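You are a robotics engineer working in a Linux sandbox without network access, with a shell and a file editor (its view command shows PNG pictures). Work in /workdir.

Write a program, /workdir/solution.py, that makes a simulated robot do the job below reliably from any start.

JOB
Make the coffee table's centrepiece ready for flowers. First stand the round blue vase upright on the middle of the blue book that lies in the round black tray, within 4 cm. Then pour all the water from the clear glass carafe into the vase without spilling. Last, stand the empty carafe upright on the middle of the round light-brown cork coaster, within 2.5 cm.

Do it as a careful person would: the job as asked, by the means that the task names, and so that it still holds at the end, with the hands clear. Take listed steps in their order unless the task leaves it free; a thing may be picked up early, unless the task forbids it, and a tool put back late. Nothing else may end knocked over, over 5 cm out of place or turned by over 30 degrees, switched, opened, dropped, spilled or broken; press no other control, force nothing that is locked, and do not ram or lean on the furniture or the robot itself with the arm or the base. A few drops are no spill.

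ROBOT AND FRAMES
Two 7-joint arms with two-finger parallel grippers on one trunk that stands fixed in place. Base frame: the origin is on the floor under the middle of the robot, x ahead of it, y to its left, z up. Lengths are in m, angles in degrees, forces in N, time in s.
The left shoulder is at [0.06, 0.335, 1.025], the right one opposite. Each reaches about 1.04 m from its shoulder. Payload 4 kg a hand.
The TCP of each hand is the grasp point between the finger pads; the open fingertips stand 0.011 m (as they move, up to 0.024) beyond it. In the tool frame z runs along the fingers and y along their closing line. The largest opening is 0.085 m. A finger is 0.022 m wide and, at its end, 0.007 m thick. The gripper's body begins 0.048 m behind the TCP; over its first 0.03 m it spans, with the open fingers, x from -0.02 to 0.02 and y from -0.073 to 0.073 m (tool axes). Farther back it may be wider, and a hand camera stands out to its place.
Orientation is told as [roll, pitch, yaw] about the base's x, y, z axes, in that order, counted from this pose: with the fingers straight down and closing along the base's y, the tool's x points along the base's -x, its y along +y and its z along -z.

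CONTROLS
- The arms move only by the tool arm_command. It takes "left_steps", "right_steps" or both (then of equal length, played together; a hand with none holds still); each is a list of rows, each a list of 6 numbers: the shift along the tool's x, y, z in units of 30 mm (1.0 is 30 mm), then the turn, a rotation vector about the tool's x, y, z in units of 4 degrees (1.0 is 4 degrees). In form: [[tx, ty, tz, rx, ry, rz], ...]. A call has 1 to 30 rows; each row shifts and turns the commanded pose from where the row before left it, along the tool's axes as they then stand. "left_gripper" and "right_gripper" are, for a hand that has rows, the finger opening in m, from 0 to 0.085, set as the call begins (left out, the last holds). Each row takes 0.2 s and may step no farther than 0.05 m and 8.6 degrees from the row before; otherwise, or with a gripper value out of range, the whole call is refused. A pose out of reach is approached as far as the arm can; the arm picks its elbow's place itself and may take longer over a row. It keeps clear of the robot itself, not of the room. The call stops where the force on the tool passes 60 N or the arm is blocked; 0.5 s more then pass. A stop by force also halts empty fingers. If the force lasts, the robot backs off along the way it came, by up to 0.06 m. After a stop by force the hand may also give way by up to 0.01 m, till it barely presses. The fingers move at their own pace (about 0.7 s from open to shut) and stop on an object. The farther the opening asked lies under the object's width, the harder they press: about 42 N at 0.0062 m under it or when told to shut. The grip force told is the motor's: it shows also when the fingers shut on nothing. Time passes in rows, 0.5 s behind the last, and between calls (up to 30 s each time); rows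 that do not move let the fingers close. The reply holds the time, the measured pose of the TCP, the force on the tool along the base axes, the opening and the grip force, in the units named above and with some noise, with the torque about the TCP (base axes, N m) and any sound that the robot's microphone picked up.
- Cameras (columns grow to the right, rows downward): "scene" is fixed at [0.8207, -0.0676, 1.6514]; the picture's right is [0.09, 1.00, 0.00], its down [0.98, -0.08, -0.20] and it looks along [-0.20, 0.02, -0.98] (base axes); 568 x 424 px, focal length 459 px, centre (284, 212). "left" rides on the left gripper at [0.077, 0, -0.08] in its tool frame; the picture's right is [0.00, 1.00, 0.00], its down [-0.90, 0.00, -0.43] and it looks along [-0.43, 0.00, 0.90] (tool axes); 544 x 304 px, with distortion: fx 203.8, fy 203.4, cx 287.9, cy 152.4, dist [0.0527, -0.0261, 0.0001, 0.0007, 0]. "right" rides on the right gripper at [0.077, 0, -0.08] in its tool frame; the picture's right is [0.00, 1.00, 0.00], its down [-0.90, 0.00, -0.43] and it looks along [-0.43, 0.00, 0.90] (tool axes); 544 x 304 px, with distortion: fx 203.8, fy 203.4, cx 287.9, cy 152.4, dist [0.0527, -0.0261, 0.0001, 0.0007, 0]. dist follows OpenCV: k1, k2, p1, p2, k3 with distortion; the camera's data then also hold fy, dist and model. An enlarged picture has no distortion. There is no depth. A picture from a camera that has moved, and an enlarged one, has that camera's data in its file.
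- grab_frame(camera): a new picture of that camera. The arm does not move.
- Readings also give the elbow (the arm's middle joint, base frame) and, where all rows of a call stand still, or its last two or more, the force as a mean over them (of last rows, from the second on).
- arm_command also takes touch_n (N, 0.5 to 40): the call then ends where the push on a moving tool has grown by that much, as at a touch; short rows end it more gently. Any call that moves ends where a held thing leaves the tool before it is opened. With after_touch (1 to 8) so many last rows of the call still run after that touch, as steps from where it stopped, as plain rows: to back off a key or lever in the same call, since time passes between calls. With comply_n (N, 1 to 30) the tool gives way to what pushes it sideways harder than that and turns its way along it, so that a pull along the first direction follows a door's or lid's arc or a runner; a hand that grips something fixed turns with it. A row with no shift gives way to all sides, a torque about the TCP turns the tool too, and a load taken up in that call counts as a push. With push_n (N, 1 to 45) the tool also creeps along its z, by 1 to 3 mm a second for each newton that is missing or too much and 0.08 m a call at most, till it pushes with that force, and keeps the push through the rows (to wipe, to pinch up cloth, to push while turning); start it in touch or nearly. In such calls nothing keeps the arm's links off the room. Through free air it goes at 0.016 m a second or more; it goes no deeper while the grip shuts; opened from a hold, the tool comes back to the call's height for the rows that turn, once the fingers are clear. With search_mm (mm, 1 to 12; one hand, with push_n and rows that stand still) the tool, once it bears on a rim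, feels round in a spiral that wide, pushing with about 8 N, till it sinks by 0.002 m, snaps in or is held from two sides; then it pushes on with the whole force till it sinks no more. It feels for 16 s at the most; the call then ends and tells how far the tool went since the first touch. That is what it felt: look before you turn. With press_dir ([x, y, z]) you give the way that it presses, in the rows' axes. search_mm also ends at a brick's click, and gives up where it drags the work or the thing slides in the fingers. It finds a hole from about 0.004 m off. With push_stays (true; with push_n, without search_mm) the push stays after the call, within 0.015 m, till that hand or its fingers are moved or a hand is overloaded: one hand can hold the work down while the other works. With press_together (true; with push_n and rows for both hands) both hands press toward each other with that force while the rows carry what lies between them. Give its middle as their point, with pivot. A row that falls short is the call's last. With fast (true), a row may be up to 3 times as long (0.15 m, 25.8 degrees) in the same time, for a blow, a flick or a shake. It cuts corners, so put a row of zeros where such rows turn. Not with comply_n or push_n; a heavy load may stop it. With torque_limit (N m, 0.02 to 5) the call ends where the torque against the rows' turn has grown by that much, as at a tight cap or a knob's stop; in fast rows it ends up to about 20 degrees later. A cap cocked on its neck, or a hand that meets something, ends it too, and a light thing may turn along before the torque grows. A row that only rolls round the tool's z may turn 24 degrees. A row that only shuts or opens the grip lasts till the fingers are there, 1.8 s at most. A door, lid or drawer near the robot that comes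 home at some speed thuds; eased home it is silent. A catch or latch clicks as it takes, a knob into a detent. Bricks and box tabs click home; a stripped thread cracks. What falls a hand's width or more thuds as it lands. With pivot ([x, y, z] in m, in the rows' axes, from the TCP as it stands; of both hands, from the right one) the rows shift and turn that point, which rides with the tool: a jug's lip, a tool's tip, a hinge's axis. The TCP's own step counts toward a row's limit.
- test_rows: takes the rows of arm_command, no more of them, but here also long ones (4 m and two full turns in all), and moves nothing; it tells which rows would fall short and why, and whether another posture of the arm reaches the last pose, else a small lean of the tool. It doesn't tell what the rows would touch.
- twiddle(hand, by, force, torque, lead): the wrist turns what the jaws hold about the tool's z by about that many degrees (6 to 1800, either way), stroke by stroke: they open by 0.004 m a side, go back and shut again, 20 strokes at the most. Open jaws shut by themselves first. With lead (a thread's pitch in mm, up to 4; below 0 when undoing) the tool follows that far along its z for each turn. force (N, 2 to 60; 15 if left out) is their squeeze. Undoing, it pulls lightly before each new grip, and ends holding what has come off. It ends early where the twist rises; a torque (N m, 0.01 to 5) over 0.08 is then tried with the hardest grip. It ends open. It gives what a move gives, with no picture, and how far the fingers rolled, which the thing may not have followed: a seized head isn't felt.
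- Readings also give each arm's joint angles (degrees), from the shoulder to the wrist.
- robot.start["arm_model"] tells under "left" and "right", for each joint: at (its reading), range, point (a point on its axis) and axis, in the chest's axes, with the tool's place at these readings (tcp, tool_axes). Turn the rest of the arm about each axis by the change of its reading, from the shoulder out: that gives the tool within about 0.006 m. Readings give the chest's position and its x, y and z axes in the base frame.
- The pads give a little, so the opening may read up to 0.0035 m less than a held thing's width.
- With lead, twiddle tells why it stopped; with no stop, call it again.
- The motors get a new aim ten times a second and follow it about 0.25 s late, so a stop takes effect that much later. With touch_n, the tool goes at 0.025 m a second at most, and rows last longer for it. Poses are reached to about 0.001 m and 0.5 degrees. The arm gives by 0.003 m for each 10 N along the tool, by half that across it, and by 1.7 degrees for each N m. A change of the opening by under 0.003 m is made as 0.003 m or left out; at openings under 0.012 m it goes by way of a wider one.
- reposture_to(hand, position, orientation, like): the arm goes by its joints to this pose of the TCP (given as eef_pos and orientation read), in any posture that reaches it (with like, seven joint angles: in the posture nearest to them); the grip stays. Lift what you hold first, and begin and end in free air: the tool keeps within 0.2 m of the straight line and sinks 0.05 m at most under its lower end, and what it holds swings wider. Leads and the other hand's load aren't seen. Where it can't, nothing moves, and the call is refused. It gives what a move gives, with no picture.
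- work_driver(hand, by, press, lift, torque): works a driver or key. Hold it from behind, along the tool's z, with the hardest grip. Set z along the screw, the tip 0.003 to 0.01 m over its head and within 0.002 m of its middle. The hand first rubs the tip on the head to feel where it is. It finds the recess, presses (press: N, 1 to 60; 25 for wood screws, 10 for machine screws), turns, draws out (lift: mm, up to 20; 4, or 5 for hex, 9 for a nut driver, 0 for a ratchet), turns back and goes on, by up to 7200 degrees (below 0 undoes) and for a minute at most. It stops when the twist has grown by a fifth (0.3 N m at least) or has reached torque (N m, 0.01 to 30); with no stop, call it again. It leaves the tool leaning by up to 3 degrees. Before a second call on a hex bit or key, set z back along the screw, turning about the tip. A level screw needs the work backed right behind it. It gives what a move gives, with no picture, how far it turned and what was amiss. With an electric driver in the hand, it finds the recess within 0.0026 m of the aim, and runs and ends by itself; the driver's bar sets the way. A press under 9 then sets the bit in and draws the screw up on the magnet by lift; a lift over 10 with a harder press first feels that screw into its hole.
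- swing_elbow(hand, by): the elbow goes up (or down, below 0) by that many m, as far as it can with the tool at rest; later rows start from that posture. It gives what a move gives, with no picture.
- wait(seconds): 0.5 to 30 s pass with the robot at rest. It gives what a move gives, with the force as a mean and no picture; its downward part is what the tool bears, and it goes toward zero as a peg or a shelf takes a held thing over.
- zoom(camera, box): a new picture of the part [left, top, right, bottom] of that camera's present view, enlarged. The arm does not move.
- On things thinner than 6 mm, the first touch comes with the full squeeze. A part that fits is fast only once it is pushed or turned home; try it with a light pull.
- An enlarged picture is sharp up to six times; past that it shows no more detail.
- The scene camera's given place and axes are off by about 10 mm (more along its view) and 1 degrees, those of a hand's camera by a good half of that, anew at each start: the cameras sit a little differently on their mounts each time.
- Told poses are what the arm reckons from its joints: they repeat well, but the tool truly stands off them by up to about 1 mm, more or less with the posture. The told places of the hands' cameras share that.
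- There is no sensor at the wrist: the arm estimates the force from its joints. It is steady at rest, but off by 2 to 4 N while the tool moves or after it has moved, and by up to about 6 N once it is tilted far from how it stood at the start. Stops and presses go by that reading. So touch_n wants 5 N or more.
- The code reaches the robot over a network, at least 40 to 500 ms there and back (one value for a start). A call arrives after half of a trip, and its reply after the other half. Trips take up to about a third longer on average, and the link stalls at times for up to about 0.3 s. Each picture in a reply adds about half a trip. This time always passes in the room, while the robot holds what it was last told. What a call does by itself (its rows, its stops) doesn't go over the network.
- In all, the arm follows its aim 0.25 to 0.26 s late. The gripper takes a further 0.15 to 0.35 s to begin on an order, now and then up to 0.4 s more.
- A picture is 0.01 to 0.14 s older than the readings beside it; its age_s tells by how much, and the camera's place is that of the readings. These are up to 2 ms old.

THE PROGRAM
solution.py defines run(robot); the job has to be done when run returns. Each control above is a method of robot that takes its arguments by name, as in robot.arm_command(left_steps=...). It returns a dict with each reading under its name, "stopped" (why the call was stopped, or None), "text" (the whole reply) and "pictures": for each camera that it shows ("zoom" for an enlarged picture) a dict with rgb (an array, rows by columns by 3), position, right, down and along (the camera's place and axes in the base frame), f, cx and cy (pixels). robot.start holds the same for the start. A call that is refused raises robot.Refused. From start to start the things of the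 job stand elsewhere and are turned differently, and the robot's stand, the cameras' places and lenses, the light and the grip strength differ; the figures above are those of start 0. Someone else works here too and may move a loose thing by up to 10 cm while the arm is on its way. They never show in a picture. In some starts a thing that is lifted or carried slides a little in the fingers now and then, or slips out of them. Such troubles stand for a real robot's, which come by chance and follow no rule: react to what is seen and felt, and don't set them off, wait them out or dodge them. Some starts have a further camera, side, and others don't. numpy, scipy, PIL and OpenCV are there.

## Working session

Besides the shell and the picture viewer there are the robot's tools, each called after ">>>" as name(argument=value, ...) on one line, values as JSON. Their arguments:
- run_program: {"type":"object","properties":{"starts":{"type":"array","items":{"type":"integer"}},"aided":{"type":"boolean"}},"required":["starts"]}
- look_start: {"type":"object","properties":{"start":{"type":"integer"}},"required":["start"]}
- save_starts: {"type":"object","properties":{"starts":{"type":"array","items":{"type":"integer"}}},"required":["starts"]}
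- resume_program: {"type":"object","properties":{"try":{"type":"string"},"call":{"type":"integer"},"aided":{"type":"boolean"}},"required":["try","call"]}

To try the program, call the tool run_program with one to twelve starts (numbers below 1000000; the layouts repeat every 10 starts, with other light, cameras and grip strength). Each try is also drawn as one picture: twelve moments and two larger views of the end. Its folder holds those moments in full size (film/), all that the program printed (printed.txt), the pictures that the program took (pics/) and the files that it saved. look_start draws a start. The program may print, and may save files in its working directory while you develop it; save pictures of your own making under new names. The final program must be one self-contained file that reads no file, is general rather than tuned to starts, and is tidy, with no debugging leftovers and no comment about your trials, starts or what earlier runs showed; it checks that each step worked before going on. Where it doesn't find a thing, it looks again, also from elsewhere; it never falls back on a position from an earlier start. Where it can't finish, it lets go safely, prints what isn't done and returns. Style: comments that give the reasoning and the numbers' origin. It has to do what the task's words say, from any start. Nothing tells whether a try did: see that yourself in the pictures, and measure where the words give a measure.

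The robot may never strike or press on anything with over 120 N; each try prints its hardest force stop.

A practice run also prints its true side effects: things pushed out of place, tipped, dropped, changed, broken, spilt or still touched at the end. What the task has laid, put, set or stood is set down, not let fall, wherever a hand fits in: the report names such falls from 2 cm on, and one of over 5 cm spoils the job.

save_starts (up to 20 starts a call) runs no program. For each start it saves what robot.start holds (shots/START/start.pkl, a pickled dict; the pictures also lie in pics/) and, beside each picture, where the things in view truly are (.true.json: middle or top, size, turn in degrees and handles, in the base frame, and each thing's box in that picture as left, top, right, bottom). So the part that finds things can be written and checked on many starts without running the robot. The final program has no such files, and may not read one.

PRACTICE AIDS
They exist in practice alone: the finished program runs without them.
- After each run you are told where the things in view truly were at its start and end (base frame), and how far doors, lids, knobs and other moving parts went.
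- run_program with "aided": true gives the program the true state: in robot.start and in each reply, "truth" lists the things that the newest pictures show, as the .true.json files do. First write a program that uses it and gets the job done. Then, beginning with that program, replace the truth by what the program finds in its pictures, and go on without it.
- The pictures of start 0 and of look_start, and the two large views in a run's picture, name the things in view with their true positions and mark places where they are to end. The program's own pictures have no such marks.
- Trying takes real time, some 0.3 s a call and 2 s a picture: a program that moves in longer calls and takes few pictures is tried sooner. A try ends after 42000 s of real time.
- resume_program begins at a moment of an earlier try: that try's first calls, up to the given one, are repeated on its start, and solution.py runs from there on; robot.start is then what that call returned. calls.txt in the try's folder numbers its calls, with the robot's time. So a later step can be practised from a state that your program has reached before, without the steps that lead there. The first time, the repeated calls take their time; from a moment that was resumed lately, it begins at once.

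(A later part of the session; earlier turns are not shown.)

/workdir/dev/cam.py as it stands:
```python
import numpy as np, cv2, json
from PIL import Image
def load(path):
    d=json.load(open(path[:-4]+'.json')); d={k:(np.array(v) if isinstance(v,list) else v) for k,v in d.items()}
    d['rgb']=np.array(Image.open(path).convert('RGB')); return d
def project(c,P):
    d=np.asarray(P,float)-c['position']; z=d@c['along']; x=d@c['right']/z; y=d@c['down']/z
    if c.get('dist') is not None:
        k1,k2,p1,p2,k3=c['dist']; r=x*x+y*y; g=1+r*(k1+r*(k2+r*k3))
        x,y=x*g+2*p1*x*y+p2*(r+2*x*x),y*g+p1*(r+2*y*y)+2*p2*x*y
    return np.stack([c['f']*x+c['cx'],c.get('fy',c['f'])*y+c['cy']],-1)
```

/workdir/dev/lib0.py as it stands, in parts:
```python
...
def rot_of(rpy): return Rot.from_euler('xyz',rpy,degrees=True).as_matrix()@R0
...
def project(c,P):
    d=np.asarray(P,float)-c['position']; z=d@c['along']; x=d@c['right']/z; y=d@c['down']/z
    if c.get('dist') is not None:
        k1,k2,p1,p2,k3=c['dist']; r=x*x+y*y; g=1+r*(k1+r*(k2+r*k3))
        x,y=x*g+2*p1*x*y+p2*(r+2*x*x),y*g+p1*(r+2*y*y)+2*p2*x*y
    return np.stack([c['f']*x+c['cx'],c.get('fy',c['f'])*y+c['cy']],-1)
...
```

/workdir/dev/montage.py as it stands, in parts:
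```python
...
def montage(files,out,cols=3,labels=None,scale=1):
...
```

View /workdir/dev/m1.png

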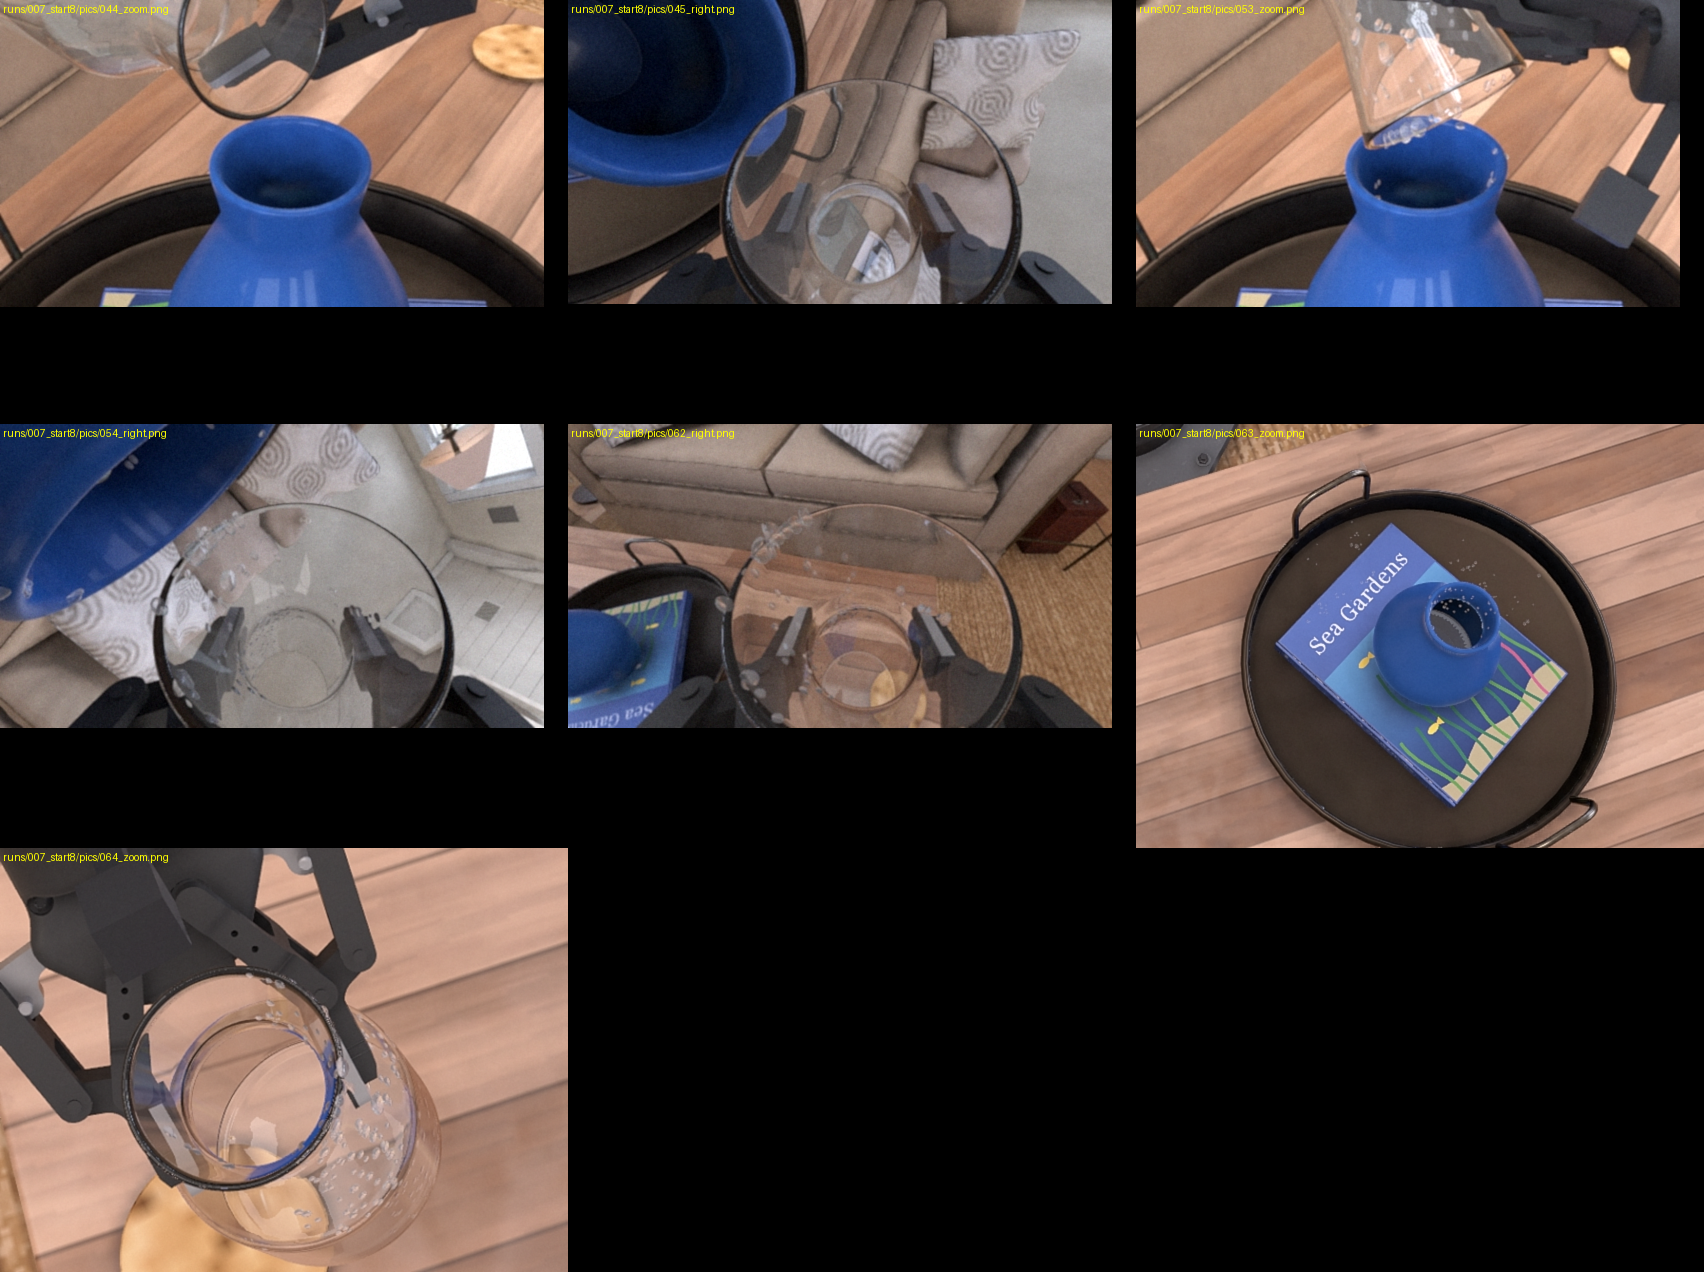

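>>> save_starts(starts=[20,21,22,23,24,25,26,27,28,29,30,31,32,33,34,35,36,37,38,39])

```text
shots/20: start.pkl, pics/000_scene.true.json, pics/000_right.true.json, pics/000_left.true.json, pics/000_side.true.json
shots/21: start.pkl, pics/000_scene.true.json, pics/000_right.true.json, pics/000_left.true.json, pics/000_side.true.json
shots/22: start.pkl, pics/000_scene.true.json, pics/000_right.true.json, pics/000_left.true.json
shots/23: start.pkl, pics/000_scene.true.json, pics/000_right.true.json, pics/000_left.true.json, pics/000_side.true.json
shots/24: start.pkl, pics/000_scene.true.json, pics/000_right.true.json, pics/000_left.true.json, pics/000_side.true.json
shots/25: start.pkl, pics/000_scene.true.json, pics/000_right.true.json, pics/000_left.true.json, pics/000_side.true.json
shots/26: start.pkl, pics/000_scene.true.json, pics/000_right.true.json, pics/000_left.true.json, pics/000_side.true.json
shots/27: start.pkl, pics/000_scene.true.json, pics/000_right.true.json, pics/000_left.true.json, pics/000_side.true.json
shots/28: start.pkl, pics/000_scene.true.json, pics/000_right.true.json, pics/000_left.true.json
shots/29: start.pkl, pics/000_scene.true.json, pics/000_right.true.json, pics/000_left.true.json, pics/000_side.true.json
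shots/30: start.pkl, pics/000_scene.true.json, pics/000_right.true.json, pics/000_left.true.json, pics/000_side.true.json
shots/31: start.pkl, pics/000_scene.true.json, pics/000_right.true.json, pics/000_left.true.json, pics/000_side.true.json
shots/32: start.pkl, pics/000_scene.true.json, pics/000_right.true.json, pics/000_left.true.json, pics/000_side.true.json
shots/33: start.pkl, pics/000_scene.true.json, pics/000_right.true.json, pics/000_left.true.json, pics/000_side.true.json
shots/34: start.pkl, pics/000_scene.true.json, pics/000_right.true.json, pics/000_left.true.json
shots/35: start.pkl, pics/000_scene.true.json, pics/000_right.true.json, pics/000_left.true.json, pics/000_side.true.json
shots/36: start.pkl, pics/000_scene.true.json, pics/000_right.true.json, pics/000_left.true.json, pics/000_side.true.json
shots/37: start.pkl, pics/000_scene.true.json, pics/000_right.true.json, pics/000_left.true.json, pics/000_side.true.json
shots/38: start.pkl, pics/000_scene.true.json, pics/000_right.true.json, pics/000_left.true.json, pics/000_side.true.json
shots/39: start.pkl, pics/000_scene.true.json, pics/000_right.true.json, pics/000_left.true.json
```

```bash
cd /workdir; cat > dev/t3.py <<'E'
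import sys; sys.path.insert(0,'dev')
from cam import *; from montage import montage; import pickle
from lib0 import rot_of
P=np.array([pickle.load(open(f'shots/{s}/start.pkl','rb'))['pictures']['scene']['position'] for s in range(40)]); print(P.min(0),P.max(0),P.mean(0))
out=[]
for s,h in ((0,'left'),(1,'right'),(5,'right'),(8,'left')):
    st=pickle.load(open(f'shots/{s}/start.pkl','rb')); c=st['pictures'][h]; R=rot_of(st[h+'_orientation']); p=np.array(st[h+'_eef_pos'])
    print(R.T@(c['position']-p),R.T@c['along'])
    im=cv2.resize(np.clip(255*(c['rgb']/255)**0.6,0,255).astype(np.uint8),None,fx=3,fy=3,interpolation=cv2.INTER_CUBIC)
    for sg in (1,-1):
        V=np.array([[x,sg*y,z] for x in(-.011,.011) for y in(.0425,.0495) for z in(-.0265,.011)])
        uv=project(c,V@R.T+p)*3
        for i in range(8):
            for b in (1,2,4):
                if not i&b: cv2.line(im,tuple(uv[i].astype(int)),tuple(uv[i|b].astype(int)),(255,0,0),1)
    out.append(im[480:,420:1320])
montage(out,'dev/m1.png',2)
for s in range(0,40,3):
    st=pickle.load(open(f'shots/{s}/start.pkl','rb')); print(s,[(k,c['rgb'].shape[:2],c['f'],c['cx']) for k,c in st['pictures'].items() if k!='left'])
E
python3 dev/t3.py
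```

```text
[ 0.465  -0.5637  1.5904] [0.9494 0.201  2.0356] [ 0.76567   -0.1288325  1.7118875]
[ 0.0771  0.0009 -0.0799] [-4.324e-01 -9.000e-04  9.017e-01]
[ 0.0776  0.0009 -0.0807] [-4.298e-01 -7.000e-04  9.029e-01]
[ 0.0762  0.0003 -0.0807] [-0.4301 -0.0011  0.9028]
[ 0.07790127 -0.00036805 -0.08019948] [-4.29198781e-01  4.78192228e-04  9.03200541e-01]
0 [('scene', (424, 568), 458.7, 284.0), ('right', (304, 544), 203.8, 287.9)]
3 [('scene', (424, 568), 413.2, 284.0), ('right', (304, 544), 203.8, 287.9), ('side', (520, 784), 669.4, 374.5)]
6 [('scene', (424, 568), 516.1, 284.0), ('right', (304, 544), 203.8, 287.9), ('side', (520, 784), 669.4, 374.5)]
9 [('scene', (424, 568), 445.0, 284.0), ('right', (304, 544), 203.8, 287.9), ('side', (520, 784), 557.5, 374.5)]
12 [('scene', (424, 568), 577.7, 284.0), ('right', (304, 544), 203.8, 287.9), ('side', (520, 784), 669.4, 374.5)]
15 [('scene', (424, 568), 439.4, 284.0), ('right', (304, 544), 203.8, 287.9)]
18 [('scene', (424, 568), 552.9, 284.0), ('right', (304, 544), 203.8, 287.9), ('side', (520, 784), 521.5, 374.5)]
21 [('scene', (424, 568), 435.8, 284.0), ('right', (304, 544), 203.8, 287.9), ('side', (520, 784), 669.4, 374.5)]
24 [('scene', (424, 568), 582.5, 284.0), ('right', (304, 544), 203.8, 287.9), ('side', (520, 784), 600.9, 374.5)]
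27 [('scene', (424, 568), 582.5, 284.0), ('right', (304, 544), 203.8, 287.9), ('side', (520, 784), 669.4, 374.5)]
30 [('scene', (424, 568), 450.4, 284.0), ('right', (304, 544), 203.8, 287.9), ('side', (520, 784), 669.4, 374.5)]
33 [('scene', (424, 568), 488.9, 284.0), ('right', (304, 544), 203.8, 287.9), ('side', (520, 784), 528.1, 374.5)]
36 [('scene', (424, 568), 380.2, 284.0), ('right', (304, 544), 203.8, 287.9), ('side', (520, 784), 669.4, 374.5)]
39 [('scene', (424, 568), 449.8, 284.0), ('right', (304, 544), 203.8, 287.9)]
```

View /workdir/dev/m1.png

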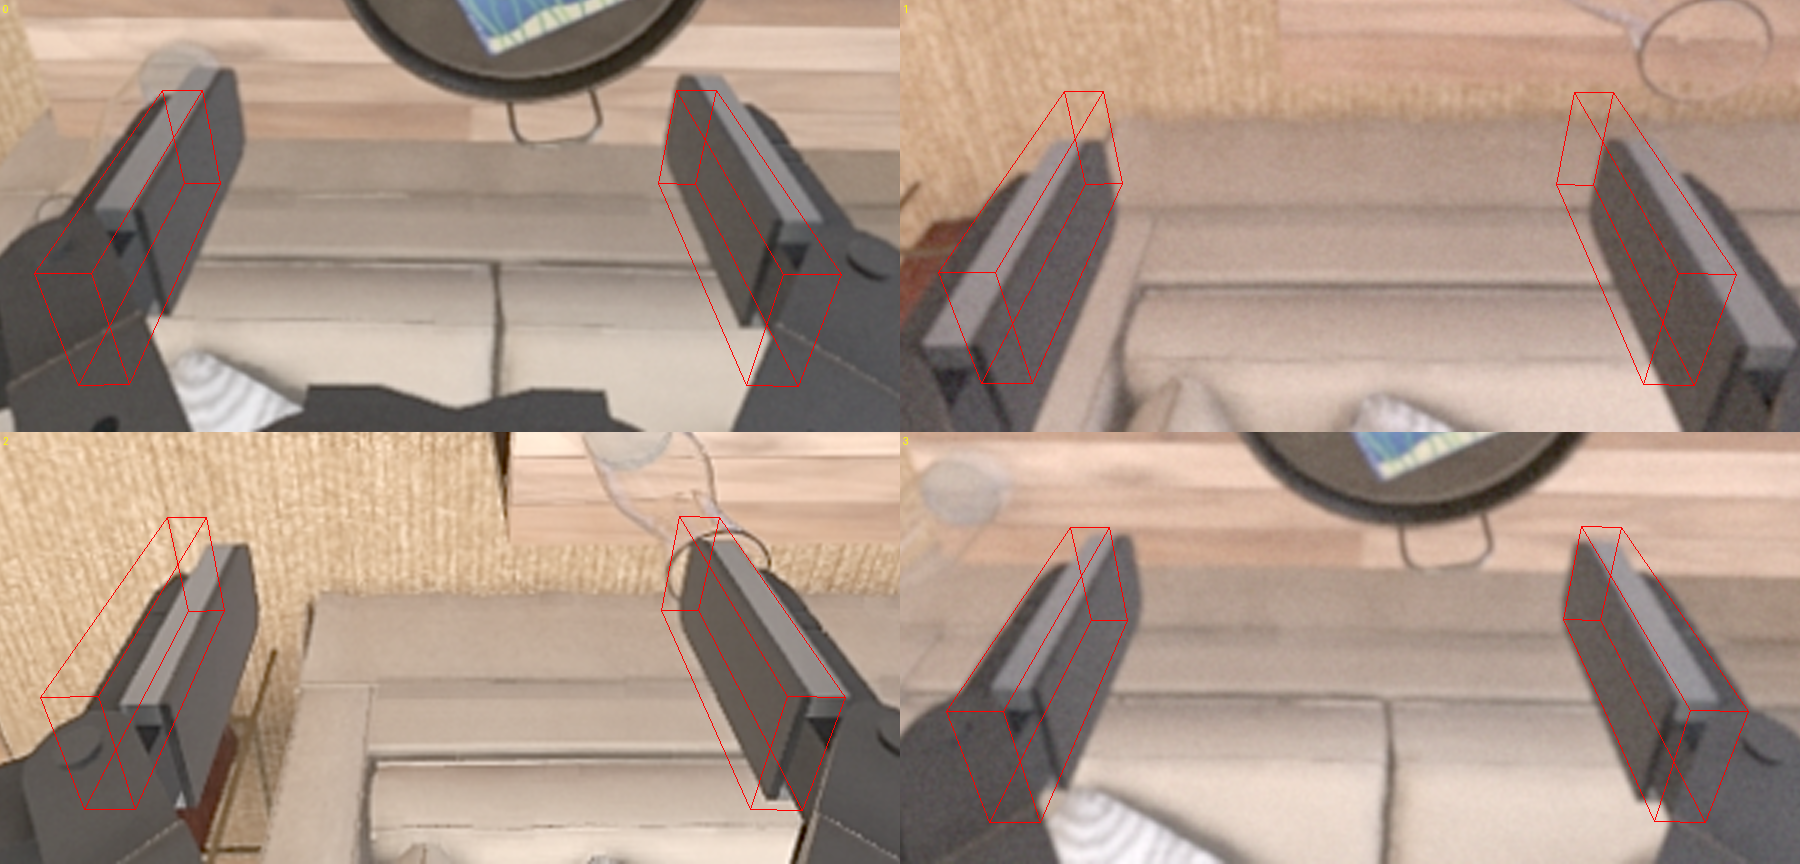

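```bash
cd /workdir; mkdir -p src; cat > src/a_head.py <<'E'
"""Stand the vase on the book, pour the carafe into it, stand the carafe on the coaster.

Things are found by matching their known outlines to the pictures.  The fixed cameras give
their rough places; the camera of the working hand, calibrated on that hand's own finger
pads, gives the last millimetres and tells how a vessel sits in the grip.  Both vessels are
round and are taken by the neck, so the hand's heading is free at every step and is chosen
for reach and clearance.

Lengths are in m and angles in degrees.  A thing's place is the middle of its underside.
A pose is a 4 x 4 matrix in the base frame.
"""
import itertools

import cv2
import numpy as np
from scipy.spatial.transform import Rotation

UP = np.array([0.0, 0.0, 1.0])
HANDS = ("left", "right")

# Sizes of the furniture and of the things.  The outlines (height, radius) of the two
# vessels were measured in side views.
TABLE_Z = 0.43
BOOK_Z = TABLE_Z + 0.005            # the tray's floor is 5 mm thick
BOOK_SIZE = (0.27, 0.21, 0.022)
TRAY_RADIUS, TRAY_HEIGHT = 0.22, 0.121      # to the top of its handles
COASTER_RADIUS, COASTER_HEIGHT = 0.05, 0.006
OUTLINE = {
    "vase": np.array([(0, .036), (.015, .044), (.035, .056), (.055, .066), (.075, .069),
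                      (.09, .066), (.1, .062), (.12, .052), (.14, .0415), (.155, .034),
                      (.162, .033), (.17, .034), (.19, .037)]),
    "carafe": np.array([(0, .047), (.01, .049), (.11, .049), (.125, .046), (.15, .038),
                        (.18, .028), (.197, .027), (.215, .029), (.25, .037)]),
}
HEIGHT = {"vase": 0.19, "carafe": 0.25, "book": BOOK_SIZE[2], "coaster": COASTER_HEIGHT}
RIM_RADIUS = 0.037                  # outside, the same on both vessels


class Trouble(Exception):
    """A step did not work out; the job is taken up again from what is then seen."""


# ---------------------------------------------------------------------------- geometry

def pose(position, axes=np.eye(3)):
    result = np.eye(4)
    result[:3, :3], result[:3, 3] = axes, position
    return result


def shifted(frame, shift):
    return pose(frame[:3, 3] + shift, frame[:3, :3])


def carried(frames, points):
    """Points given in each of the frames (..., 4, 4), in base coordinates (..., n, 3)."""
    return points @ np.swapaxes(frames[..., :3, :3], -1, -2) + frames[..., None, :3, 3]


def turn(axis, angle):
    return Rotation.from_rotvec(np.asarray(axis) * angle, degrees=True).as_matrix()


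def level(heading):
    """The level unit vector(s) of a heading."""
    a = np.radians(heading)
    return np.stack([np.cos(a), np.sin(a), np.zeros_like(a)], -1)


def heading_of(vector):
    return np.degrees(np.arctan2(vector[1], vector[0]))


def apart(a, b):
    """Level distance between two places."""
    return float(np.hypot(a[0] - b[0], a[1] - b[1]))


def tilt_of(frame):
    return float(np.degrees(np.arccos(np.clip(frame[2, 2], -1, 1))))


def difference(a, b):
    """Distance and angle between two poses."""
    angle = Rotation.from_matrix(a[:3, :3].T @ b[:3, :3]).magnitude()
    return np.linalg.norm(b[:3, 3] - a[:3, 3]), np.degrees(angle)


def ring(radius, height, count=48):
    return radius * level(np.arange(count) * 360 / count) + height * UP


def lattice(spans, step):
    """All points of a grid about zero that reaches +-spans."""
    counts = np.round(np.asarray(spans) / step).astype(int)
    axes = [np.arange(-n, n + 1) * step for n in counts]
    return np.stack(np.meshgrid(*axes, indexing="ij"), -1).reshape(-1, len(axes))

E
cat > src/b_vision.py <<'E'

# ------------------------------------------------------------------------------ vision

# The hand camera's nominal place and its axes (right, down, along) in the tool frame.
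MOUNT = np.array([0.077, 0.0, -0.08])
MOUNT_AXES = turn([0, 1, 0], -25.5) @ turn(UP, 90)


class View:
    """A picture with its camera.  Colours are kept as logarithms, so that differences
    between them depend neither on the light nor on the camera's colour cast."""

    def __init__(self, picture):
        self.picture = picture
        self.position = np.array(picture["position"], float)
        told = np.array([picture[key] for key in ("right", "down", "along")], float)
        self.axes = Rotation.from_matrix(told.T).as_matrix()
        self.rgb = np.asarray(picture["rgb"], np.float32)
        self.size = np.array(self.rgb.shape[1::-1])
        self.blurred = {}

    def project(self, points):
        c = self.picture
        x, y, z = np.moveaxis((points - self.position) @ self.axes, -1, 0)
        z = np.maximum(z, 1e-3)
        x, y = x / z, y / z
        if c.get("dist") is not None:
            k1, k2, p1, p2, k3 = c["dist"]
            x, y = np.clip(x, -3, 3), np.clip(y, -3, 3)
            r = np.minimum(x * x + y * y, 2.6)   # beyond the picture the polynomial folds back
            gain = 1 + r * (k1 + r * (k2 + r * k3))
            x, y = (x * gain + 2 * p1 * x * y + p2 * (r + 2 * x * x),
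                    y * gain + p1 * (r + 2 * y * y) + 2 * p2 * x * y)
        return np.stack([c["f"] * x + c["cx"], c.get("fy", c["f"]) * y + c["cy"]], -1)

    def shows(self, points):
        pixels = self.project(points)
        return np.all((pixels > 0) & (pixels < self.size), -1)

    def pixel_size(self, point):
        return max((point - self.position) @ self.axes[:, 2], 0.04) / self.picture["f"]

    def colours(self, points, blur):
        """Log red, green and blue at points (m, n, 3); NaN outside the picture."""
        sigma = 0.6 * 1.5 ** round(np.log(max(blur, 0.6) / 0.6) / np.log(1.5))
        if sigma not in self.blurred:
            # The 12 grey levels keep the grain of dark parts from looking like edges.
            self.blurred[sigma] = np.log(cv2.GaussianBlur(self.rgb, (0, 0), sigma) + 12)
        pixels = (self.project(points) - 0.5).astype(np.float32)
        found = cv2.remap(self.blurred[sigma], pixels, None, cv2.INTER_LINEAR,
                          borderValue=(np.nan,) * 3)
        return np.moveaxis(found, -1, 0)


def light(colours):
    return colours.mean(0)


def blue(colours):
    return colours[2] - colours[0]


def yellow(colours):
    """High on cork, low on the pinkish wood."""
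    return colours[1] - 0.35 * colours[0] - 0.65 * colours[2]


def vote(contrast, full):
    """Mean evidence (-1 to 1) along an outline.  It levels off at the contrast `full`, so
    that a short strong edge of something else cannot outweigh a whole faint outline."""
    return np.nan_to_num(np.tanh(contrast / full)).mean(-1)


def in_batches(score, candidates):
    return np.concatenate([score(candidates[i:i + 4000]) for i in range(0, len(candidates), 4000)])


def climb(score, start, spans, step, finest):
    """Coarse-to-fine grid search of score(candidates, step); gives the best and its score."""
    best, spans = np.asarray(start, float), np.asarray(spans, float)
    while True:
        candidates = best + lattice(spans, step)
        scores = in_batches(lambda batch: score(batch, step), candidates)
        best = candidates[np.argmax(scores)]
        if step <= finest:
            return best, float(scores.max())
        spans, step = np.where(spans > 0, 1.5 * step, 0), step / 2


def vase_contour(eye):
    """Points, with outward normals, where rays from `eye` graze a vase at the origin."""
    heights, radii = OUTLINE["vase"].T
    z = np.linspace(0.005, 0.188, 500)
    r = np.convolve(np.interp(np.pad(z, 12, "reflect", reflect_type="odd"), heights, radii),
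                    np.ones(25) / 25, "valid")
    slope = np.gradient(r, z)
    cosine = (r + slope * (eye[2] - z)) / max(np.hypot(*eye[:2]), 1e-6)
    # Seen from above the contour runs round the belly, seen from the side it runs upward:
    # take points evenly both in angle and in height.
    belly = np.flatnonzero((z > 0.03) & (z < 0.105))
    grazing = [(i, np.degrees(np.arccos(cosine[i]))) for i in range(0, len(z), 25)
               if abs(cosine[i]) < 1]
    for angle in np.arange(5, 180, 10):
        crossings = np.flatnonzero(np.diff(np.sign(cosine[belly] - np.cos(np.radians(angle)))))
        grazing += [(belly[i], angle) for i in crossings[:1]]
    points, normals = list(ring(RIM_RADIUS, 0.189, 36)), list(ring(1, 0, 36))
    for (i, angle), side in itertools.product(grazing, (1, -1)):
        outward = level(heading_of(eye) + side * angle)
        point = r[i] * outward + z[i] * UP
        if not behind_mouth(point, eye, RIM_RADIUS + 0.001):
            points.append(point)
            normals.append((outward - slope[i] * UP) / np.hypot(1, slope[i]))
    return np.array(points), np.array(normals)


def behind_mouth(points, eye, radius):
    """Whether the rays to these points pass the vase's top within `radius` of its axis."""
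    share = (HEIGHT["vase"] - points[..., 2:]) / (eye[2] - points[..., 2:] + 1e-9)
    return np.linalg.norm((points + share * (eye - points))[..., :2], axis=-1) < radius


def match_vase(view, places, step):
    """A blue body that stands out along its contour, and a dark throat."""
    middle = places.mean(0)
    eye, pixel = view.position - middle, view.pixel_size(middle + 0.17 * UP)
    gap = max(step, 1.2 * pixel)

    def at(points):
        return view.colours(places[:, None] + points, 0.5 * gap / pixel)

    points, normals = vase_contour(eye)
    inside, outside = at(points - gap * normals), at(points + gap * normals)
    # The vase is bluer than wood and tray, and darker than the blue book.
    contour = np.maximum(blue(inside) - blue(outside), outside[1] - inside[1])
    contour *= np.clip(blue(inside) / 0.3, 0, 1)
    # The dark ends at the narrowest of the neck, or at the rim where that hides the neck.
    neck, outward = ring(0.0285, 0.161), ring(1, 0)
    throat = np.where(behind_mouth(neck, eye, 0.033)[:, None], neck, ring(0.033, 0.19))
    dark = at(throat + gap * outward)[2] - at(throat - gap * outward)[2]
    return 0.6 * vote(contour, 0.6) + 0.4 * vote(dark, 0.6)


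def match_rim(view, centres, outward, step):
    """The carafe's rim: the cut edge of its 3 mm wall shows as a dark line."""
    pixel = view.pixel_size(centres.mean(0))
    gap = max(0.0015 + 1.5 * pixel, 1.5 * step)
    inner, line, outer = (light(view.colours(centres[:, None] + (0.0355 + d) * outward,
                                             max(0.5 * step, 0.0005) / pixel))
                          for d in (-gap, 0, gap))
    return vote(np.maximum(np.minimum(inner, outer) - line, -0.03), 0.25)


def water_contrast(view, places):
    """How much greyer than its surroundings the water in the carafe's foot is."""
    blur = 0.003 / view.pixel_size(places.mean(0))
    inside, outside = (blue(view.colours(places[:, None] + ring(r, 0.027, 24), blur))
                       for r in (0.033, 0.062))
    return vote(inside - outside, 0.12)


def match_carafe(view, places, step):
    return match_rim(view, places + HEIGHT["carafe"] * UP, ring(1, 0, 72), step)


def match_coaster(view, places, step):
    pixel = view.pixel_size(places.mean(0))
    gap = max(step, 1.5 * pixel, 0.002)
    core, inside, outside = (
        yellow(view.colours(places[:, None] + ring(r, COASTER_HEIGHT), 0.5 * gap / pixel))
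        for r in (0.025, COASTER_RADIUS - gap, COASTER_RADIUS + gap))
    return 0.7 * vote(inside - outside, 0.15) + 0.3 * vote(core - outside, 0.15)


def match_book(view, candidates, step):
    """A bright oblong on the black tray.  Candidates are x, y and the turn, the turn as the
    arc that it makes at 0.15 m, so that one grid step suits all three."""
    places = np.c_[candidates[:, :2], np.full(len(candidates), BOOK_Z + BOOK_SIZE[2])]
    pixel = view.pixel_size(places.mean(0))
    gap = max(step, 1.5 * pixel)
    run, ends = np.linspace(-0.9, 0.9, 12), np.ones(12)
    edge = np.concatenate([np.c_[run, ends], np.c_[run, -ends], np.c_[ends, run], np.c_[-ends, run]])
    yaw = np.degrees(candidates[:, 2] / 0.15)
    axes = np.stack([level(yaw), level(yaw + 90)], 1)
    inside, outside = (
        view.colours(places[:, None] + edge * (np.array(BOOK_SIZE[:2]) / 2 + d) @ axes,
                     0.5 * gap / pixel)[2] for d in (-gap, gap))
    return vote(inside - outside, 0.8)


def glimpse(view, name, places):
    """A cheap sign of a thing, for sweeping the whole table."""
    blur = 0.004 / view.pixel_size(places.mean(0))

    def at(radius, height):
        return view.colours(places[:, None] + ring(radius, height, 16), blur)

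    if name == "vase":
        body = at(0.047, 0.13)
        return (vote(blue(body) - 0.3, 0.3)
                + vote(np.minimum(body[2] - at(0.008, 0.18)[2], blue(body)), 0.6)
                + vote(blue(body) - blue(at(0.1, 0.075)), 0.6))
    if name == "book":
        cover = at(0.09, BOOK_SIZE[2])
        return vote(blue(cover) - 0.1, 0.3) + vote(cover[2] - at(0.18, 0)[2], 0.8)
    if name == "coaster":
        return vote(yellow(at(0.036, 0)) - yellow(at(0.064, 0)), 0.15)
    return (match_rim(view, places + HEIGHT[name] * UP, ring(1, 0, 24), 0.003)
            + 0.3 * water_contrast(view, places))


def fit(view, name, guess, reach, rise=0.0):
    """The best place within `reach` (and `rise` in height) of a guess, and its score."""
    pixel = view.pixel_size(guess + HEIGHT[name] * UP)
    if name == "book":
        def score(candidates, step):
            return match_book(view, candidates, step)
        best, quality = climb(score, [*guess[:2], 0], [reach, reach, 0.24], 0.012, 0.001)
        return np.array([*best[:2], BOOK_Z]), quality
    match, step = {"vase": (match_vase, 0.004), "carafe": (match_carafe, 0.002),
                   "coaster": (match_coaster, 0.005)}[name]
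    return climb(lambda places, s: match(view, places, s), guess, [reach, reach, rise],
                 step, max(pixel / 3, 0.00025))


def sweep(view, name, middle, spans):
    """The likeliest places of a thing in a region, best first, each with its score."""
    places = middle + lattice([*spans, 0], 0.003 if name == "carafe" else 0.008)
    places = places[view.shows(places + HEIGHT[name] * UP)]
    if not len(places):
        return []
    signs = in_batches(lambda batch: glimpse(view, name, batch), places)
    found = []
    for _ in range(3):
        peak = places[np.argmax(signs)]
        found.append(fit(view, name, peak, {"book": 0.05, "carafe": 0.008}.get(name, 0.025)))
        signs[np.linalg.norm(places - peak, axis=1) < 0.04] = -9
    return sorted(found, key=lambda item: -item[1])


def find_mount(pictures):
    """The hand camera's true place in the tool frame, from where the open pads show.

    The told place is off by some 5 mm, which is all the room that the open fingers leave
    beside the vase.  Each edge is given by its ends and the way from its dark to its
    bright side: the pad against the room, and the pad's bright metal back.
    """
    inner, back, outer, side, tip, root = 0.0425, 0.0438, 0.05, 0.011, 0.011, -0.0265
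    edges = [((-side, inner, -0.02), (-side, inner, 0.009), (0, -1, 0)),
             ((-0.009, inner, tip), (0.009, inner, tip), (0, -1, 0)),
             ((side, 0.0435, tip), (side, 0.049, tip), (0.8, 0, 0.6)),
             ((side, back, -0.024), (side, back, 0.008), (0, 1, 0)),
             ((side, 0.045, root), (side, 0.049, root), (0.7, 0, 0.7)),
             ((side, outer, -0.024), (side, outer, -0.004), (0, -1, 0))]
    points = np.concatenate([np.linspace(a, b, 6) for a, b, _ in edges])
    normals = np.repeat([n for _, _, n in edges], 6, 0)
    points, normals = (np.concatenate([a, a * [1, -1, 1]]) for a in (points, normals))
    views = [View(picture) for picture in pictures]
    for view in views:
        view.position, view.axes = np.zeros(3), MOUNT_AXES

    def score(mounts, step):
        gap, pixel = max(step, 0.0007), 0.0005
        total = 0
        for view in views:
            dark, bright = (light(view.colours(points + d * normals - mounts[:, None],
                                               0.5 * gap / pixel)) for d in (-gap, gap))
            total = total + vote(bright - dark, 0.5)
        return total / len(views)

    return climb(score, MOUNT, [0.0195] * 3, 0.0015, 0.0002)

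E
cat > dev/t4.py <<'E'
import sys,pickle,json,time; sys.path.insert(0,'dev')
exec(open('src/a_head.py').read()+open('src/b_vision.py').read())
N={'round vase':'vase','hardback book':'book','carafe':'carafe','coaster':'coaster'}
M=[];res={}
for s in range(int(sys.argv[1]),int(sys.argv[2])):
    st=pickle.load(open(f'shots/{s}/start.pkl','rb'))
    T={N[t['name']]:np.r_[t['centre'][:2],t['foot_top_z'][0]] for t in json.load(open(f'shots/{s}/pics/000_scene.true.json'))['things'] if t['name'] in N}
    line=f'{s:2d} '
    for h in HANDS:
        m,q=find_mount([st['pictures'][h]]); M.append(np.r_[(m-MOUNT)*1000,q])
    v=View(st['pictures']['scene']); t0=time.time()
    for n in ('vase','book','carafe','coaster'):
        f=sweep(v,n,np.array([0.68,0,BOOK_Z if n=='book' else TABLE_Z]),[0.42,0.7])
        other=[q for p,q in f if apart(p,T[n])>0.06]
        line+=f'{n} {np.round((f[0][0]-T[n])[:2]*1000).astype(int)} {f[0][1]:.2f}/{max(other+[0]):.2f} | '
    print(line,round(time.time()-t0,1))
M=np.array(M); print(M.mean(0),M.std(0),M.min(0),M.max(0))
E
python3 dev/t4.py 0 40
```

```text
 0 vase [-24  15] 0.62/0.12 | book [-22  17] 0.68/0.00 | carafe [-19  13] 0.85/0.07 | coaster [-24  15] 0.54/0.22 |  0.7
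 1 vase [25  5] 0.64/0.11 | book [25 -3] 0.84/0.00 | carafe [20  4] 0.90/0.09 | coaster [23  6] 0.56/0.34 |  0.6
 2 vase [-11  -7] 0.70/0.09 | book [-13  -5] 0.78/0.00 | carafe [-8 -6] 0.99/0.06 | coaster [-12  -6] 0.55/0.26 |  0.5
 3 vase [-4 -5] 0.76/0.12 | book [4 0] 0.73/0.00 | carafe [ 4 -5] 0.83/0.06 | coaster [ 5 -3] 0.54/0.29 |  0.7
 4 vase [16  3] 0.74/0.10 | book [12  7] 0.80/0.00 | carafe [13  7] 0.96/0.20 | coaster [16  4] 0.51/0.29 |  0.7
 5 vase [-13 -13] 0.62/0.11 | book [-17 -16] 0.79/0.00 | carafe [-13  -9] 0.78/0.09 | coaster [-14 -11] 0.57/0.28 |  0.7
 6 vase [-4 12] 0.64/0.11 | book [-2 11] 0.79/0.00 | carafe [-3 10] 0.95/0.17 | coaster [-4 11] 0.57/0.32 |  0.6
 7 vase [-7 -8] 0.64/0.11 | book [-11  -8] 0.75/0.00 | carafe [-5 -3] 0.83/0.14 | coaster [-8 -4] 0.54/0.28 |  0.7
 8 vase [ 23 -11] 0.69/0.12 | book [ 25 -13] 0.81/0.00 | carafe [21 -9] 0.80/0.05 | coaster [ 26 -11] 0.54/0.31 |  0.8
 9 vase [8 3] 0.69/0.15 | book [12 -3] 0.82/0.00 | carafe [7 1] 0.91/0.12 | coaster [9 4] 0.47/0.32 |  0.6
10 vase [-8 -6] 0.71/0.12 | book [-3 -5] 0.70/0.00 | carafe [-5 -7] 0.82/0.09 | coaster [-7 -6] 0.53/0.31 |  0.7
11 vase [  4 -17] 0.76/0.12 | book [  4 -12] 0.71/0.00 | carafe [  8 -12] 0.86/0.11 | coaster [  9 -17] 0.50/0.30 |  0.7
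12 vase [-15  -7] 0.55/0.10 | book [-16   2] 0.62/0.00 | carafe [-11  -5] 0.98/0.13 | coaster [-15  -3] 0.53/0.21 |  0.5
13 vase [16  3] 0.68/0.11 | book [16 -1] 0.77/0.00 | carafe [11  2] 0.91/0.12 | coaster [16  1] 0.56/0.26 |  0.8
14 vase [-4 -1] 0.77/0.13 | book [-9  1] 0.76/0.00 | carafe [-5  4] 0.88/0.12 | coaster [-5  1] 0.55/0.22 |  0.8
15 vase [ 15 -12] 0.72/0.12 | book [11 -7] 0.80/0.00 | carafe [20 -7] 0.98/0.09 | coaster [ 23 -10] 0.55/0.23 |  0.7
16 vase [ -3 -12] 0.75/0.12 | book [-3 -7] 0.67/0.00 | carafe [ 3 -7] 0.80/0.11 | coaster [  2 -11] 0.52/0.28 |  0.7
17 vase [-6  3] 0.69/0.12 | book [-6  2] 0.79/0.00 | carafe [-7  4] 0.90/0.13 | coaster [-6  3] 0.56/0.30 |  0.6
18 vase [ -5 -25] 0.79/0.12 | book [ -8 -19] 0.78/0.00 | carafe [  5 -17] 0.96/0.14 | coaster [  3 -22] 0.58/0.27 |  0.7
19 vase [2 9] 0.51/0.11 | book [ 1 11] 0.65/0.00 | carafe [0 6] 0.93/0.03 | coaster [2 9] 0.47/0.34 |  0.5
20 vase [-4 -3] 0.62/0.13 | book [  0 -11] 0.80/0.00 | carafe [-9 -4] 0.72/0.08 | coaster [-6 -1] 0.54/0.22 |  0.7
21 vase [ 9 -4] 0.76/0.12 | book [13 -3] 0.80/0.00 | carafe [10 -4] 0.90/0.14 | coaster [10 -4] 0.53/0.22 |  0.7
22 vase [ 3 -7] 0.58/0.16 | book [  3 -16] 0.61/0.00 | carafe [-1 -6] 0.98/0.14 | coaster [  2 -10] 0.59/0.32 |  0.6
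23 vase [ 1 -9] 0.73/0.13 | book [ -2 -17] 0.87/0.00 | carafe [-4 -6] 0.95/0.17 | coaster [ -1 -11] 0.53/0.27 |  0.7
24 vase [-28  12] 0.74/0.12 | book [-25  17] 0.72/0.00 | carafe [-21  11] 0.94/0.11 | coaster [-27  14] 0.55/0.22 |  0.7
25 vase [11  9] 0.72/0.11 | book [11 11] 0.76/0.00 | carafe [13  8] 0.91/0.12 | coaster [14  9] 0.55/0.30 |  0.6
26 vase [-8 -6] 0.55/0.11 | book [ -9 -13] 0.81/0.00 | carafe [-11  -6] 0.71/0.12 | coaster [-9 -8] 0.54/0.31 |  0.6
27 vase [-9 -6] 0.70/0.12 | book [-10  -3] 0.74/0.00 | carafe [-7 -5] 0.85/0.11 | coaster [-7 -3] 0.55/0.29 |  0.7
28 vase [-2  9] 0.62/0.13 | book [ 4 10] 0.79/0.00 | carafe [0 5] 0.88/0.13 | coaster [0 7] 0.55/0.25 |  0.6
29 vase [18  8] 0.63/0.11 | book [12 14] 0.73/0.00 | carafe [17 10] 0.85/0.05 | coaster [25 12] 0.45/0.21 |  0.5
30 vase [-17  23] 0.61/0.11 | book [-23  18] 0.83/0.00 | carafe [-20  24] 0.61/0.06 | coaster [-15  28] 0.50/0.22 |  0.6
31 vase [-10  11] 0.70/0.11 | book [-10  10] 0.82/0.00 | carafe [-10   8] 0.96/0.11 | coaster [-10  12] 0.57/0.31 |  0.5
32 vase [-12   2] 0.65/0.11 | book [-10  -3] 0.82/0.00 | carafe [-11   2] 0.99/0.13 | coaster [-12  -1] 0.55/0.25 |  0.5
33 vase [17  9] 0.57/0.12 | book [17  8] 0.75/0.00 | carafe [15  7] 0.74/0.17 | coaster [18  9] 0.57/0.28 |  0.7
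34 vase [-3 -2] 0.76/0.13 | book [4 0] 0.79/0.00 | carafe [ 2 -5] 0.81/0.14 | coaster [0 0] 0.58/0.27 |  0.7
35 vase [-10  -3] 0.74/0.11 | book [-5 -4] 0.74/0.00 | carafe [-7 -6] 0.90/0.07 | coaster [-9 -6] 0.53/0.32 |  0.5
36 vase [ 11 -18] 0.73/0.12 | book [ 11 -15] 0.70/0.00 | carafe [ 14 -11] 0.76/0.10 | coaster [ 16 -17] 0.52/0.26 |  0.6
37 vase [-3  0] 0.73/0.12 | book [-3 -1] 0.79/0.00 | carafe [-4 -1] 0.97/0.11 | coaster [-4  0] 0.56/0.25 |  0.6
38 vase [32  7] 0.68/0.13 | book [41  8] 0.74/0.00 | carafe [34  1] 0.87/0.10 | coaster [39  4] 0.56/0.26 |  0.7
39 vase [ -8 -13] 0.72/0.11 | book [ -8 -16] 0.77/0.00 | carafe [ -7 -12] 0.93/0.11 | coaster [ -8 -11] 0.45/0.27 |  0.6
[ 0.44296875 -0.4359375   0.55078125  0.61295092] [4.2431838  3.15183749 5.38188235 0.03977496] [ -7.6875      -6.9375     -11.25         0.51026708] [11.8125      4.875      14.4375      0.70816815]
```

```bash
cd /workdir; python3 - <<'E'
s=open('src/b_vision.py').read()
a=s.index('def match_coaster'); b=s.index('def match_book')
s=s[:a]+'''def all_round(contrast):
    """The weaker of each two opposite points of a ring: a straight edge scores nothing."""
    return np.minimum(*np.split(contrast, 2, axis=-1))


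def match_coaster(view, places, step):
    """A disc yellower than the wood on all sides; the rug has much the same colour."""
    pixel = view.pixel_size(places.mean(0))
    gap = max(step, 1.5 * pixel, 0.002)
    core, inside, outside = (
        yellow(view.colours(places[:, None] + ring(r, COASTER_HEIGHT), 0.5 * gap / pixel))
        for r in (0.025, COASTER_RADIUS - gap, COASTER_RADIUS + gap))
    return (0.3 * vote(inside - outside, 0.15)
            + 0.7 * vote(all_round(np.minimum(core, inside) - outside), 0.06))


'''+s[b:]
s=s.replace("vote(yellow(at(0.036, 0)) - yellow(at(0.064, 0)), 0.15)","vote(all_round(yellow(at(0.036, 0)) - yellow(at(0.062, 0))), 0.06)")
open('src/b_vision.py','w').write(s)
E
cat > dev/t5.py <<'E'
import sys,pickle,json,time; sys.path.insert(0,'dev')
exec(open('src/a_head.py').read()+open('src/b_vision.py').read())
np.set_printoptions(precision=2,suppress=True,linewidth=200)
N={'round vase':'vase','hardback book':'book','carafe':'carafe','coaster':'coaster'}
res={}
for s in range(40):
    st=pickle.load(open(f'shots/{s}/start.pkl','rb'))
    T={N[t['name']]:np.r_[t['centre'][:2],t['foot_top_z'][0]] for t in json.load(open(f'shots/{s}/pics/000_scene.true.json'))['things'] if t['name'] in N}
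    for cam,pic in st['pictures'].items():
        v=View(pic)
        if cam in HANDS:
            m,q=find_mount([pic]); v.position=st[cam+'_eef_pos']+v.axes@MOUNT_AXES.T@m
        for n in T:
            f=sweep(v,n,np.array([0.68,0,BOOK_Z if n=='book' else TABLE_Z]),[0.42,0.7])
            other=max([q for p,q in f if apart(p,T[n])>0.06]+[0]); good=[(q,*(p-T[n])[:2]*1000) for p,q in f if apart(p,T[n])<0.06]+[(0,0,0)]
            res.setdefault((cam,n),[]).append((other,*max(good)))
for k,r in res.items():
    r=np.array(r); g=r[:,1]>0.4
    print(k,'false max',np.sort(r[:,0])[-3:],'true pct',np.percentile(r[:,1],[0,10,25,50,90]),'n',g.sum(),'err',r[g,2:].mean(0),r[g,2:].std(0),np.abs(r[g,2:]).max(0) if g.any() else '')
E
python3 dev/t5.py 2>&1 | grep -v -i warn
cat > dev/t6.py <<'E'
import sys,pickle,json,time; sys.path.insert(0,'dev')
from cam import load; from montage import montage
exec(open('src/a_head.py').read()+open('src/b_vision.py').read())
np.set_printoptions(precision=2,suppress=True,linewidth=200)
out=[]
for run,f,n,T in (('004','003_right','carafe',[.866,-.337,.43]),('004','006_right','carafe',[.866,-.337,.43]),('004','008_right','carafe',[.866,-.337,.43]),('004','020_right','carafe',[.717,-.336,.675]),('006','004_left','vase',[.468,-.184,.43]),('006','010_left','vase',[.468,-.185,.43]),('006','025_left','vase',[.676,.199,.457]),('006','054_right','vase',[.676,.199,.457]),('006','098_right','vase',[.676,.199,.457]),('007','045_right','vase',[.676,.199,.457]),('006','044_right','vase',[.676,.199,.457])):
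    h=f.split('_')[1]; m,q=find_mount([load(f'runs/004_start8/pics/000_{h}.png')]+[load('runs/004_start8/pics/003_right.png' if h=='right' else 'runs/006_start8/pics/004_left.png')])
    v=View(load(f'runs/{run}_start8/pics/{f}.png')); v.position=v.position+v.axes@MOUNT_AXES.T@(m-MOUNT); T=np.array(T)
    t0=time.time(); p,s=fit(v,n,T+[0.005,-0.007,0],0.02); p3,s3=fit(v,n,p,0.006,0.008)
    print(f,n,(m-MOUNT)*1000,(p-T)*1000,round(s,2),(p3-T)*1000,round(s3,2),round(time.time()-t0,2))
    im=cv2.resize(v.picture['rgb'],None,fx=1,fy=1)
    pts=vase_contour(v.position-p3)[0] if n=='vase' else ring(0.0355,0.25)
    for u in v.project(pts+p3): cv2.circle(im,tuple(((u-0.5)*16).astype(int)),12,(255,255,0),-1,cv2.LINE_AA,4)
    out.append(im)
montage(out,'dev/m1.png',3)
E
python3 dev/t6.py
```

```text
('scene', 'vase') false max [0.13 0.15 0.16] true pct [0.51 0.58 0.63 0.7  0.76] n 40 err [-0.31 -1.19] [13.25  9.89] [32.5 24.5]
('scene', 'book') false max [0. 0. 0.] true pct [0.61 0.68 0.73 0.78 0.82] n 40 err [ 0.22 -1.33] [13.81 10.35] [41. 19.]
('scene', 'carafe') false max [0.17 0.17 0.2 ] true pct [0.61 0.76 0.83 0.9  0.98] n 40 err [ 0.63 -0.58] [12.33  8.2 ] [33.5 24. ]
('scene', 'coaster') false max [0.23 0.23 0.24] true pct [0.48 0.66 0.71 0.73 0.76] n 40 err [ 1.23 -0.61] [14.38 10.17] [38.38 27.75]
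('right', 'vase') false max [0.13 0.13 0.14] true pct [0.29 0.44 0.55 0.59 0.66] n 37 err [0.53 0.68] [2.6  3.48] [5.  8.5]
('right', 'book') false max [0.   0.   0.13] true pct [0.   0.41 0.48 0.69 0.77] n 36 err [ 2.65 -5.81] [ 5.78 10.56] [17.  30.5]
('right', 'carafe') false max [0.17 0.17 0.19] true pct [0.   0.11 0.23 0.4  0.54] n 20 err [-1.07 -0.57] [2.75 3.06] [6. 8.]
('right', 'coaster') false max [0.23 0.23 0.25] true pct [0.47 0.55 0.6  0.64 0.71] n 40 err [-0.23 -0.96] [3.66 5.13] [ 9.   19.13]
('left', 'vase') false max [0.14 0.14 0.15] true pct [0.39 0.51 0.57 0.61 0.67] n 39 err [ 0.69 -1.36] [3.44 4.84] [ 9. 10.]
('left', 'book') false max [0. 0. 0.] true pct [0.72 0.74 0.76 0.79 0.84] n 40 err [-0.66 -0.41] [4.2  4.02] [13.25  7.75]
('left', 'carafe') false max [0.38 0.39 0.39] true pct [0.   0.   0.   0.29 0.59] n 12 err [-0.46 -0.75] [2.76 3.02] [5. 5.]
('left', 'coaster') false max [0.28 0.28 0.29] true pct [0.   0.27 0.41 0.62 0.72] n 31 err [-0.54  1.94] [4.8  5.21] [11. 14.]
('side', 'vase') false max [0.21 0.23 0.26] true pct [0.4  0.54 0.59 0.65 0.72] n 30 err [2.32 0.57] [12.33 11.29] [36.5 28. ]
('side', 'book') false max [0.   0.33 0.33] true pct [0.38 0.47 0.62 0.65 0.79] n 30 err [1.1  0.87] [13.11 11.83] [38.25 25.25]
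('side', 'carafe') false max [0.24 0.24 0.26] true pct [0.   0.45 0.56 0.71 0.81] n 28 err [2.61 2.43] [12.45 11.  ] [32.5 25.5]
('side', 'coaster') false max [0.2  0.2  0.27] true pct [0.   0.61 0.66 0.68 0.73] n 29 err [1.74 1.24] [14.04 11.95] [39.25 27.  ]
003_right carafe [-5.06 -3.38  6.37] [0.25 1.75 0.  ] 0.59 [-1.75  1.75  4.5 ] 0.66 0.03
006_right carafe [-5.06 -3.38  6.37] [-1.25  0.75  0.  ] 0.53 [-2.75  0.75  1.25] 0.56 0.03
008_right carafe [-5.06 -3.38  6.37] [1.   0.25 0.  ] 0.22 [1.75 0.25 1.  ] 0.44 0.03
020_right carafe [-5.06 -3.38  6.37] [-1.25  1.5   0.  ] 0.16 [-1.75  0.25  1.5 ] 0.34 0.03
004_left vase [ 5.44 -1.13 -4.69] [-1.  -1.5  0. ] 0.47 [-0.25 -2.75 -6.75] 0.57 0.03
010_left vase [ 5.44 -1.13 -4.69] [ 0.  -0.5  0. ] 0.49 [ 0.   -0.25 -1.5 ] 0.54 0.03
025_left vase [ 5.44 -1.13 -4.69] [-3.  -5.5  0. ] 0.4 [  1. -13.  -6.] 0.42 0.03
054_right vase [-5.06 -3.38  6.37] [-3.25  4.    0.  ] 0.1 [0.25 2.25 2.75] 0.12 0.04
098_right vase [-5.06 -3.38  6.37] [1.25 0.25 0.  ] 0.29 [0.75 0.5  1.5 ] 0.3 0.04
045_right vase [-5.06 -3.38  6.37] [2.25 0.25 0.  ] 0.11 [ 3.25 -0.75 -3.25] 0.13 0.04
044_right vase [-5.06 -3.38  6.37] [-2.75  2.    0.  ] 0.2 [-0.5   1.5  -4.25] 0.22 0.04
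```

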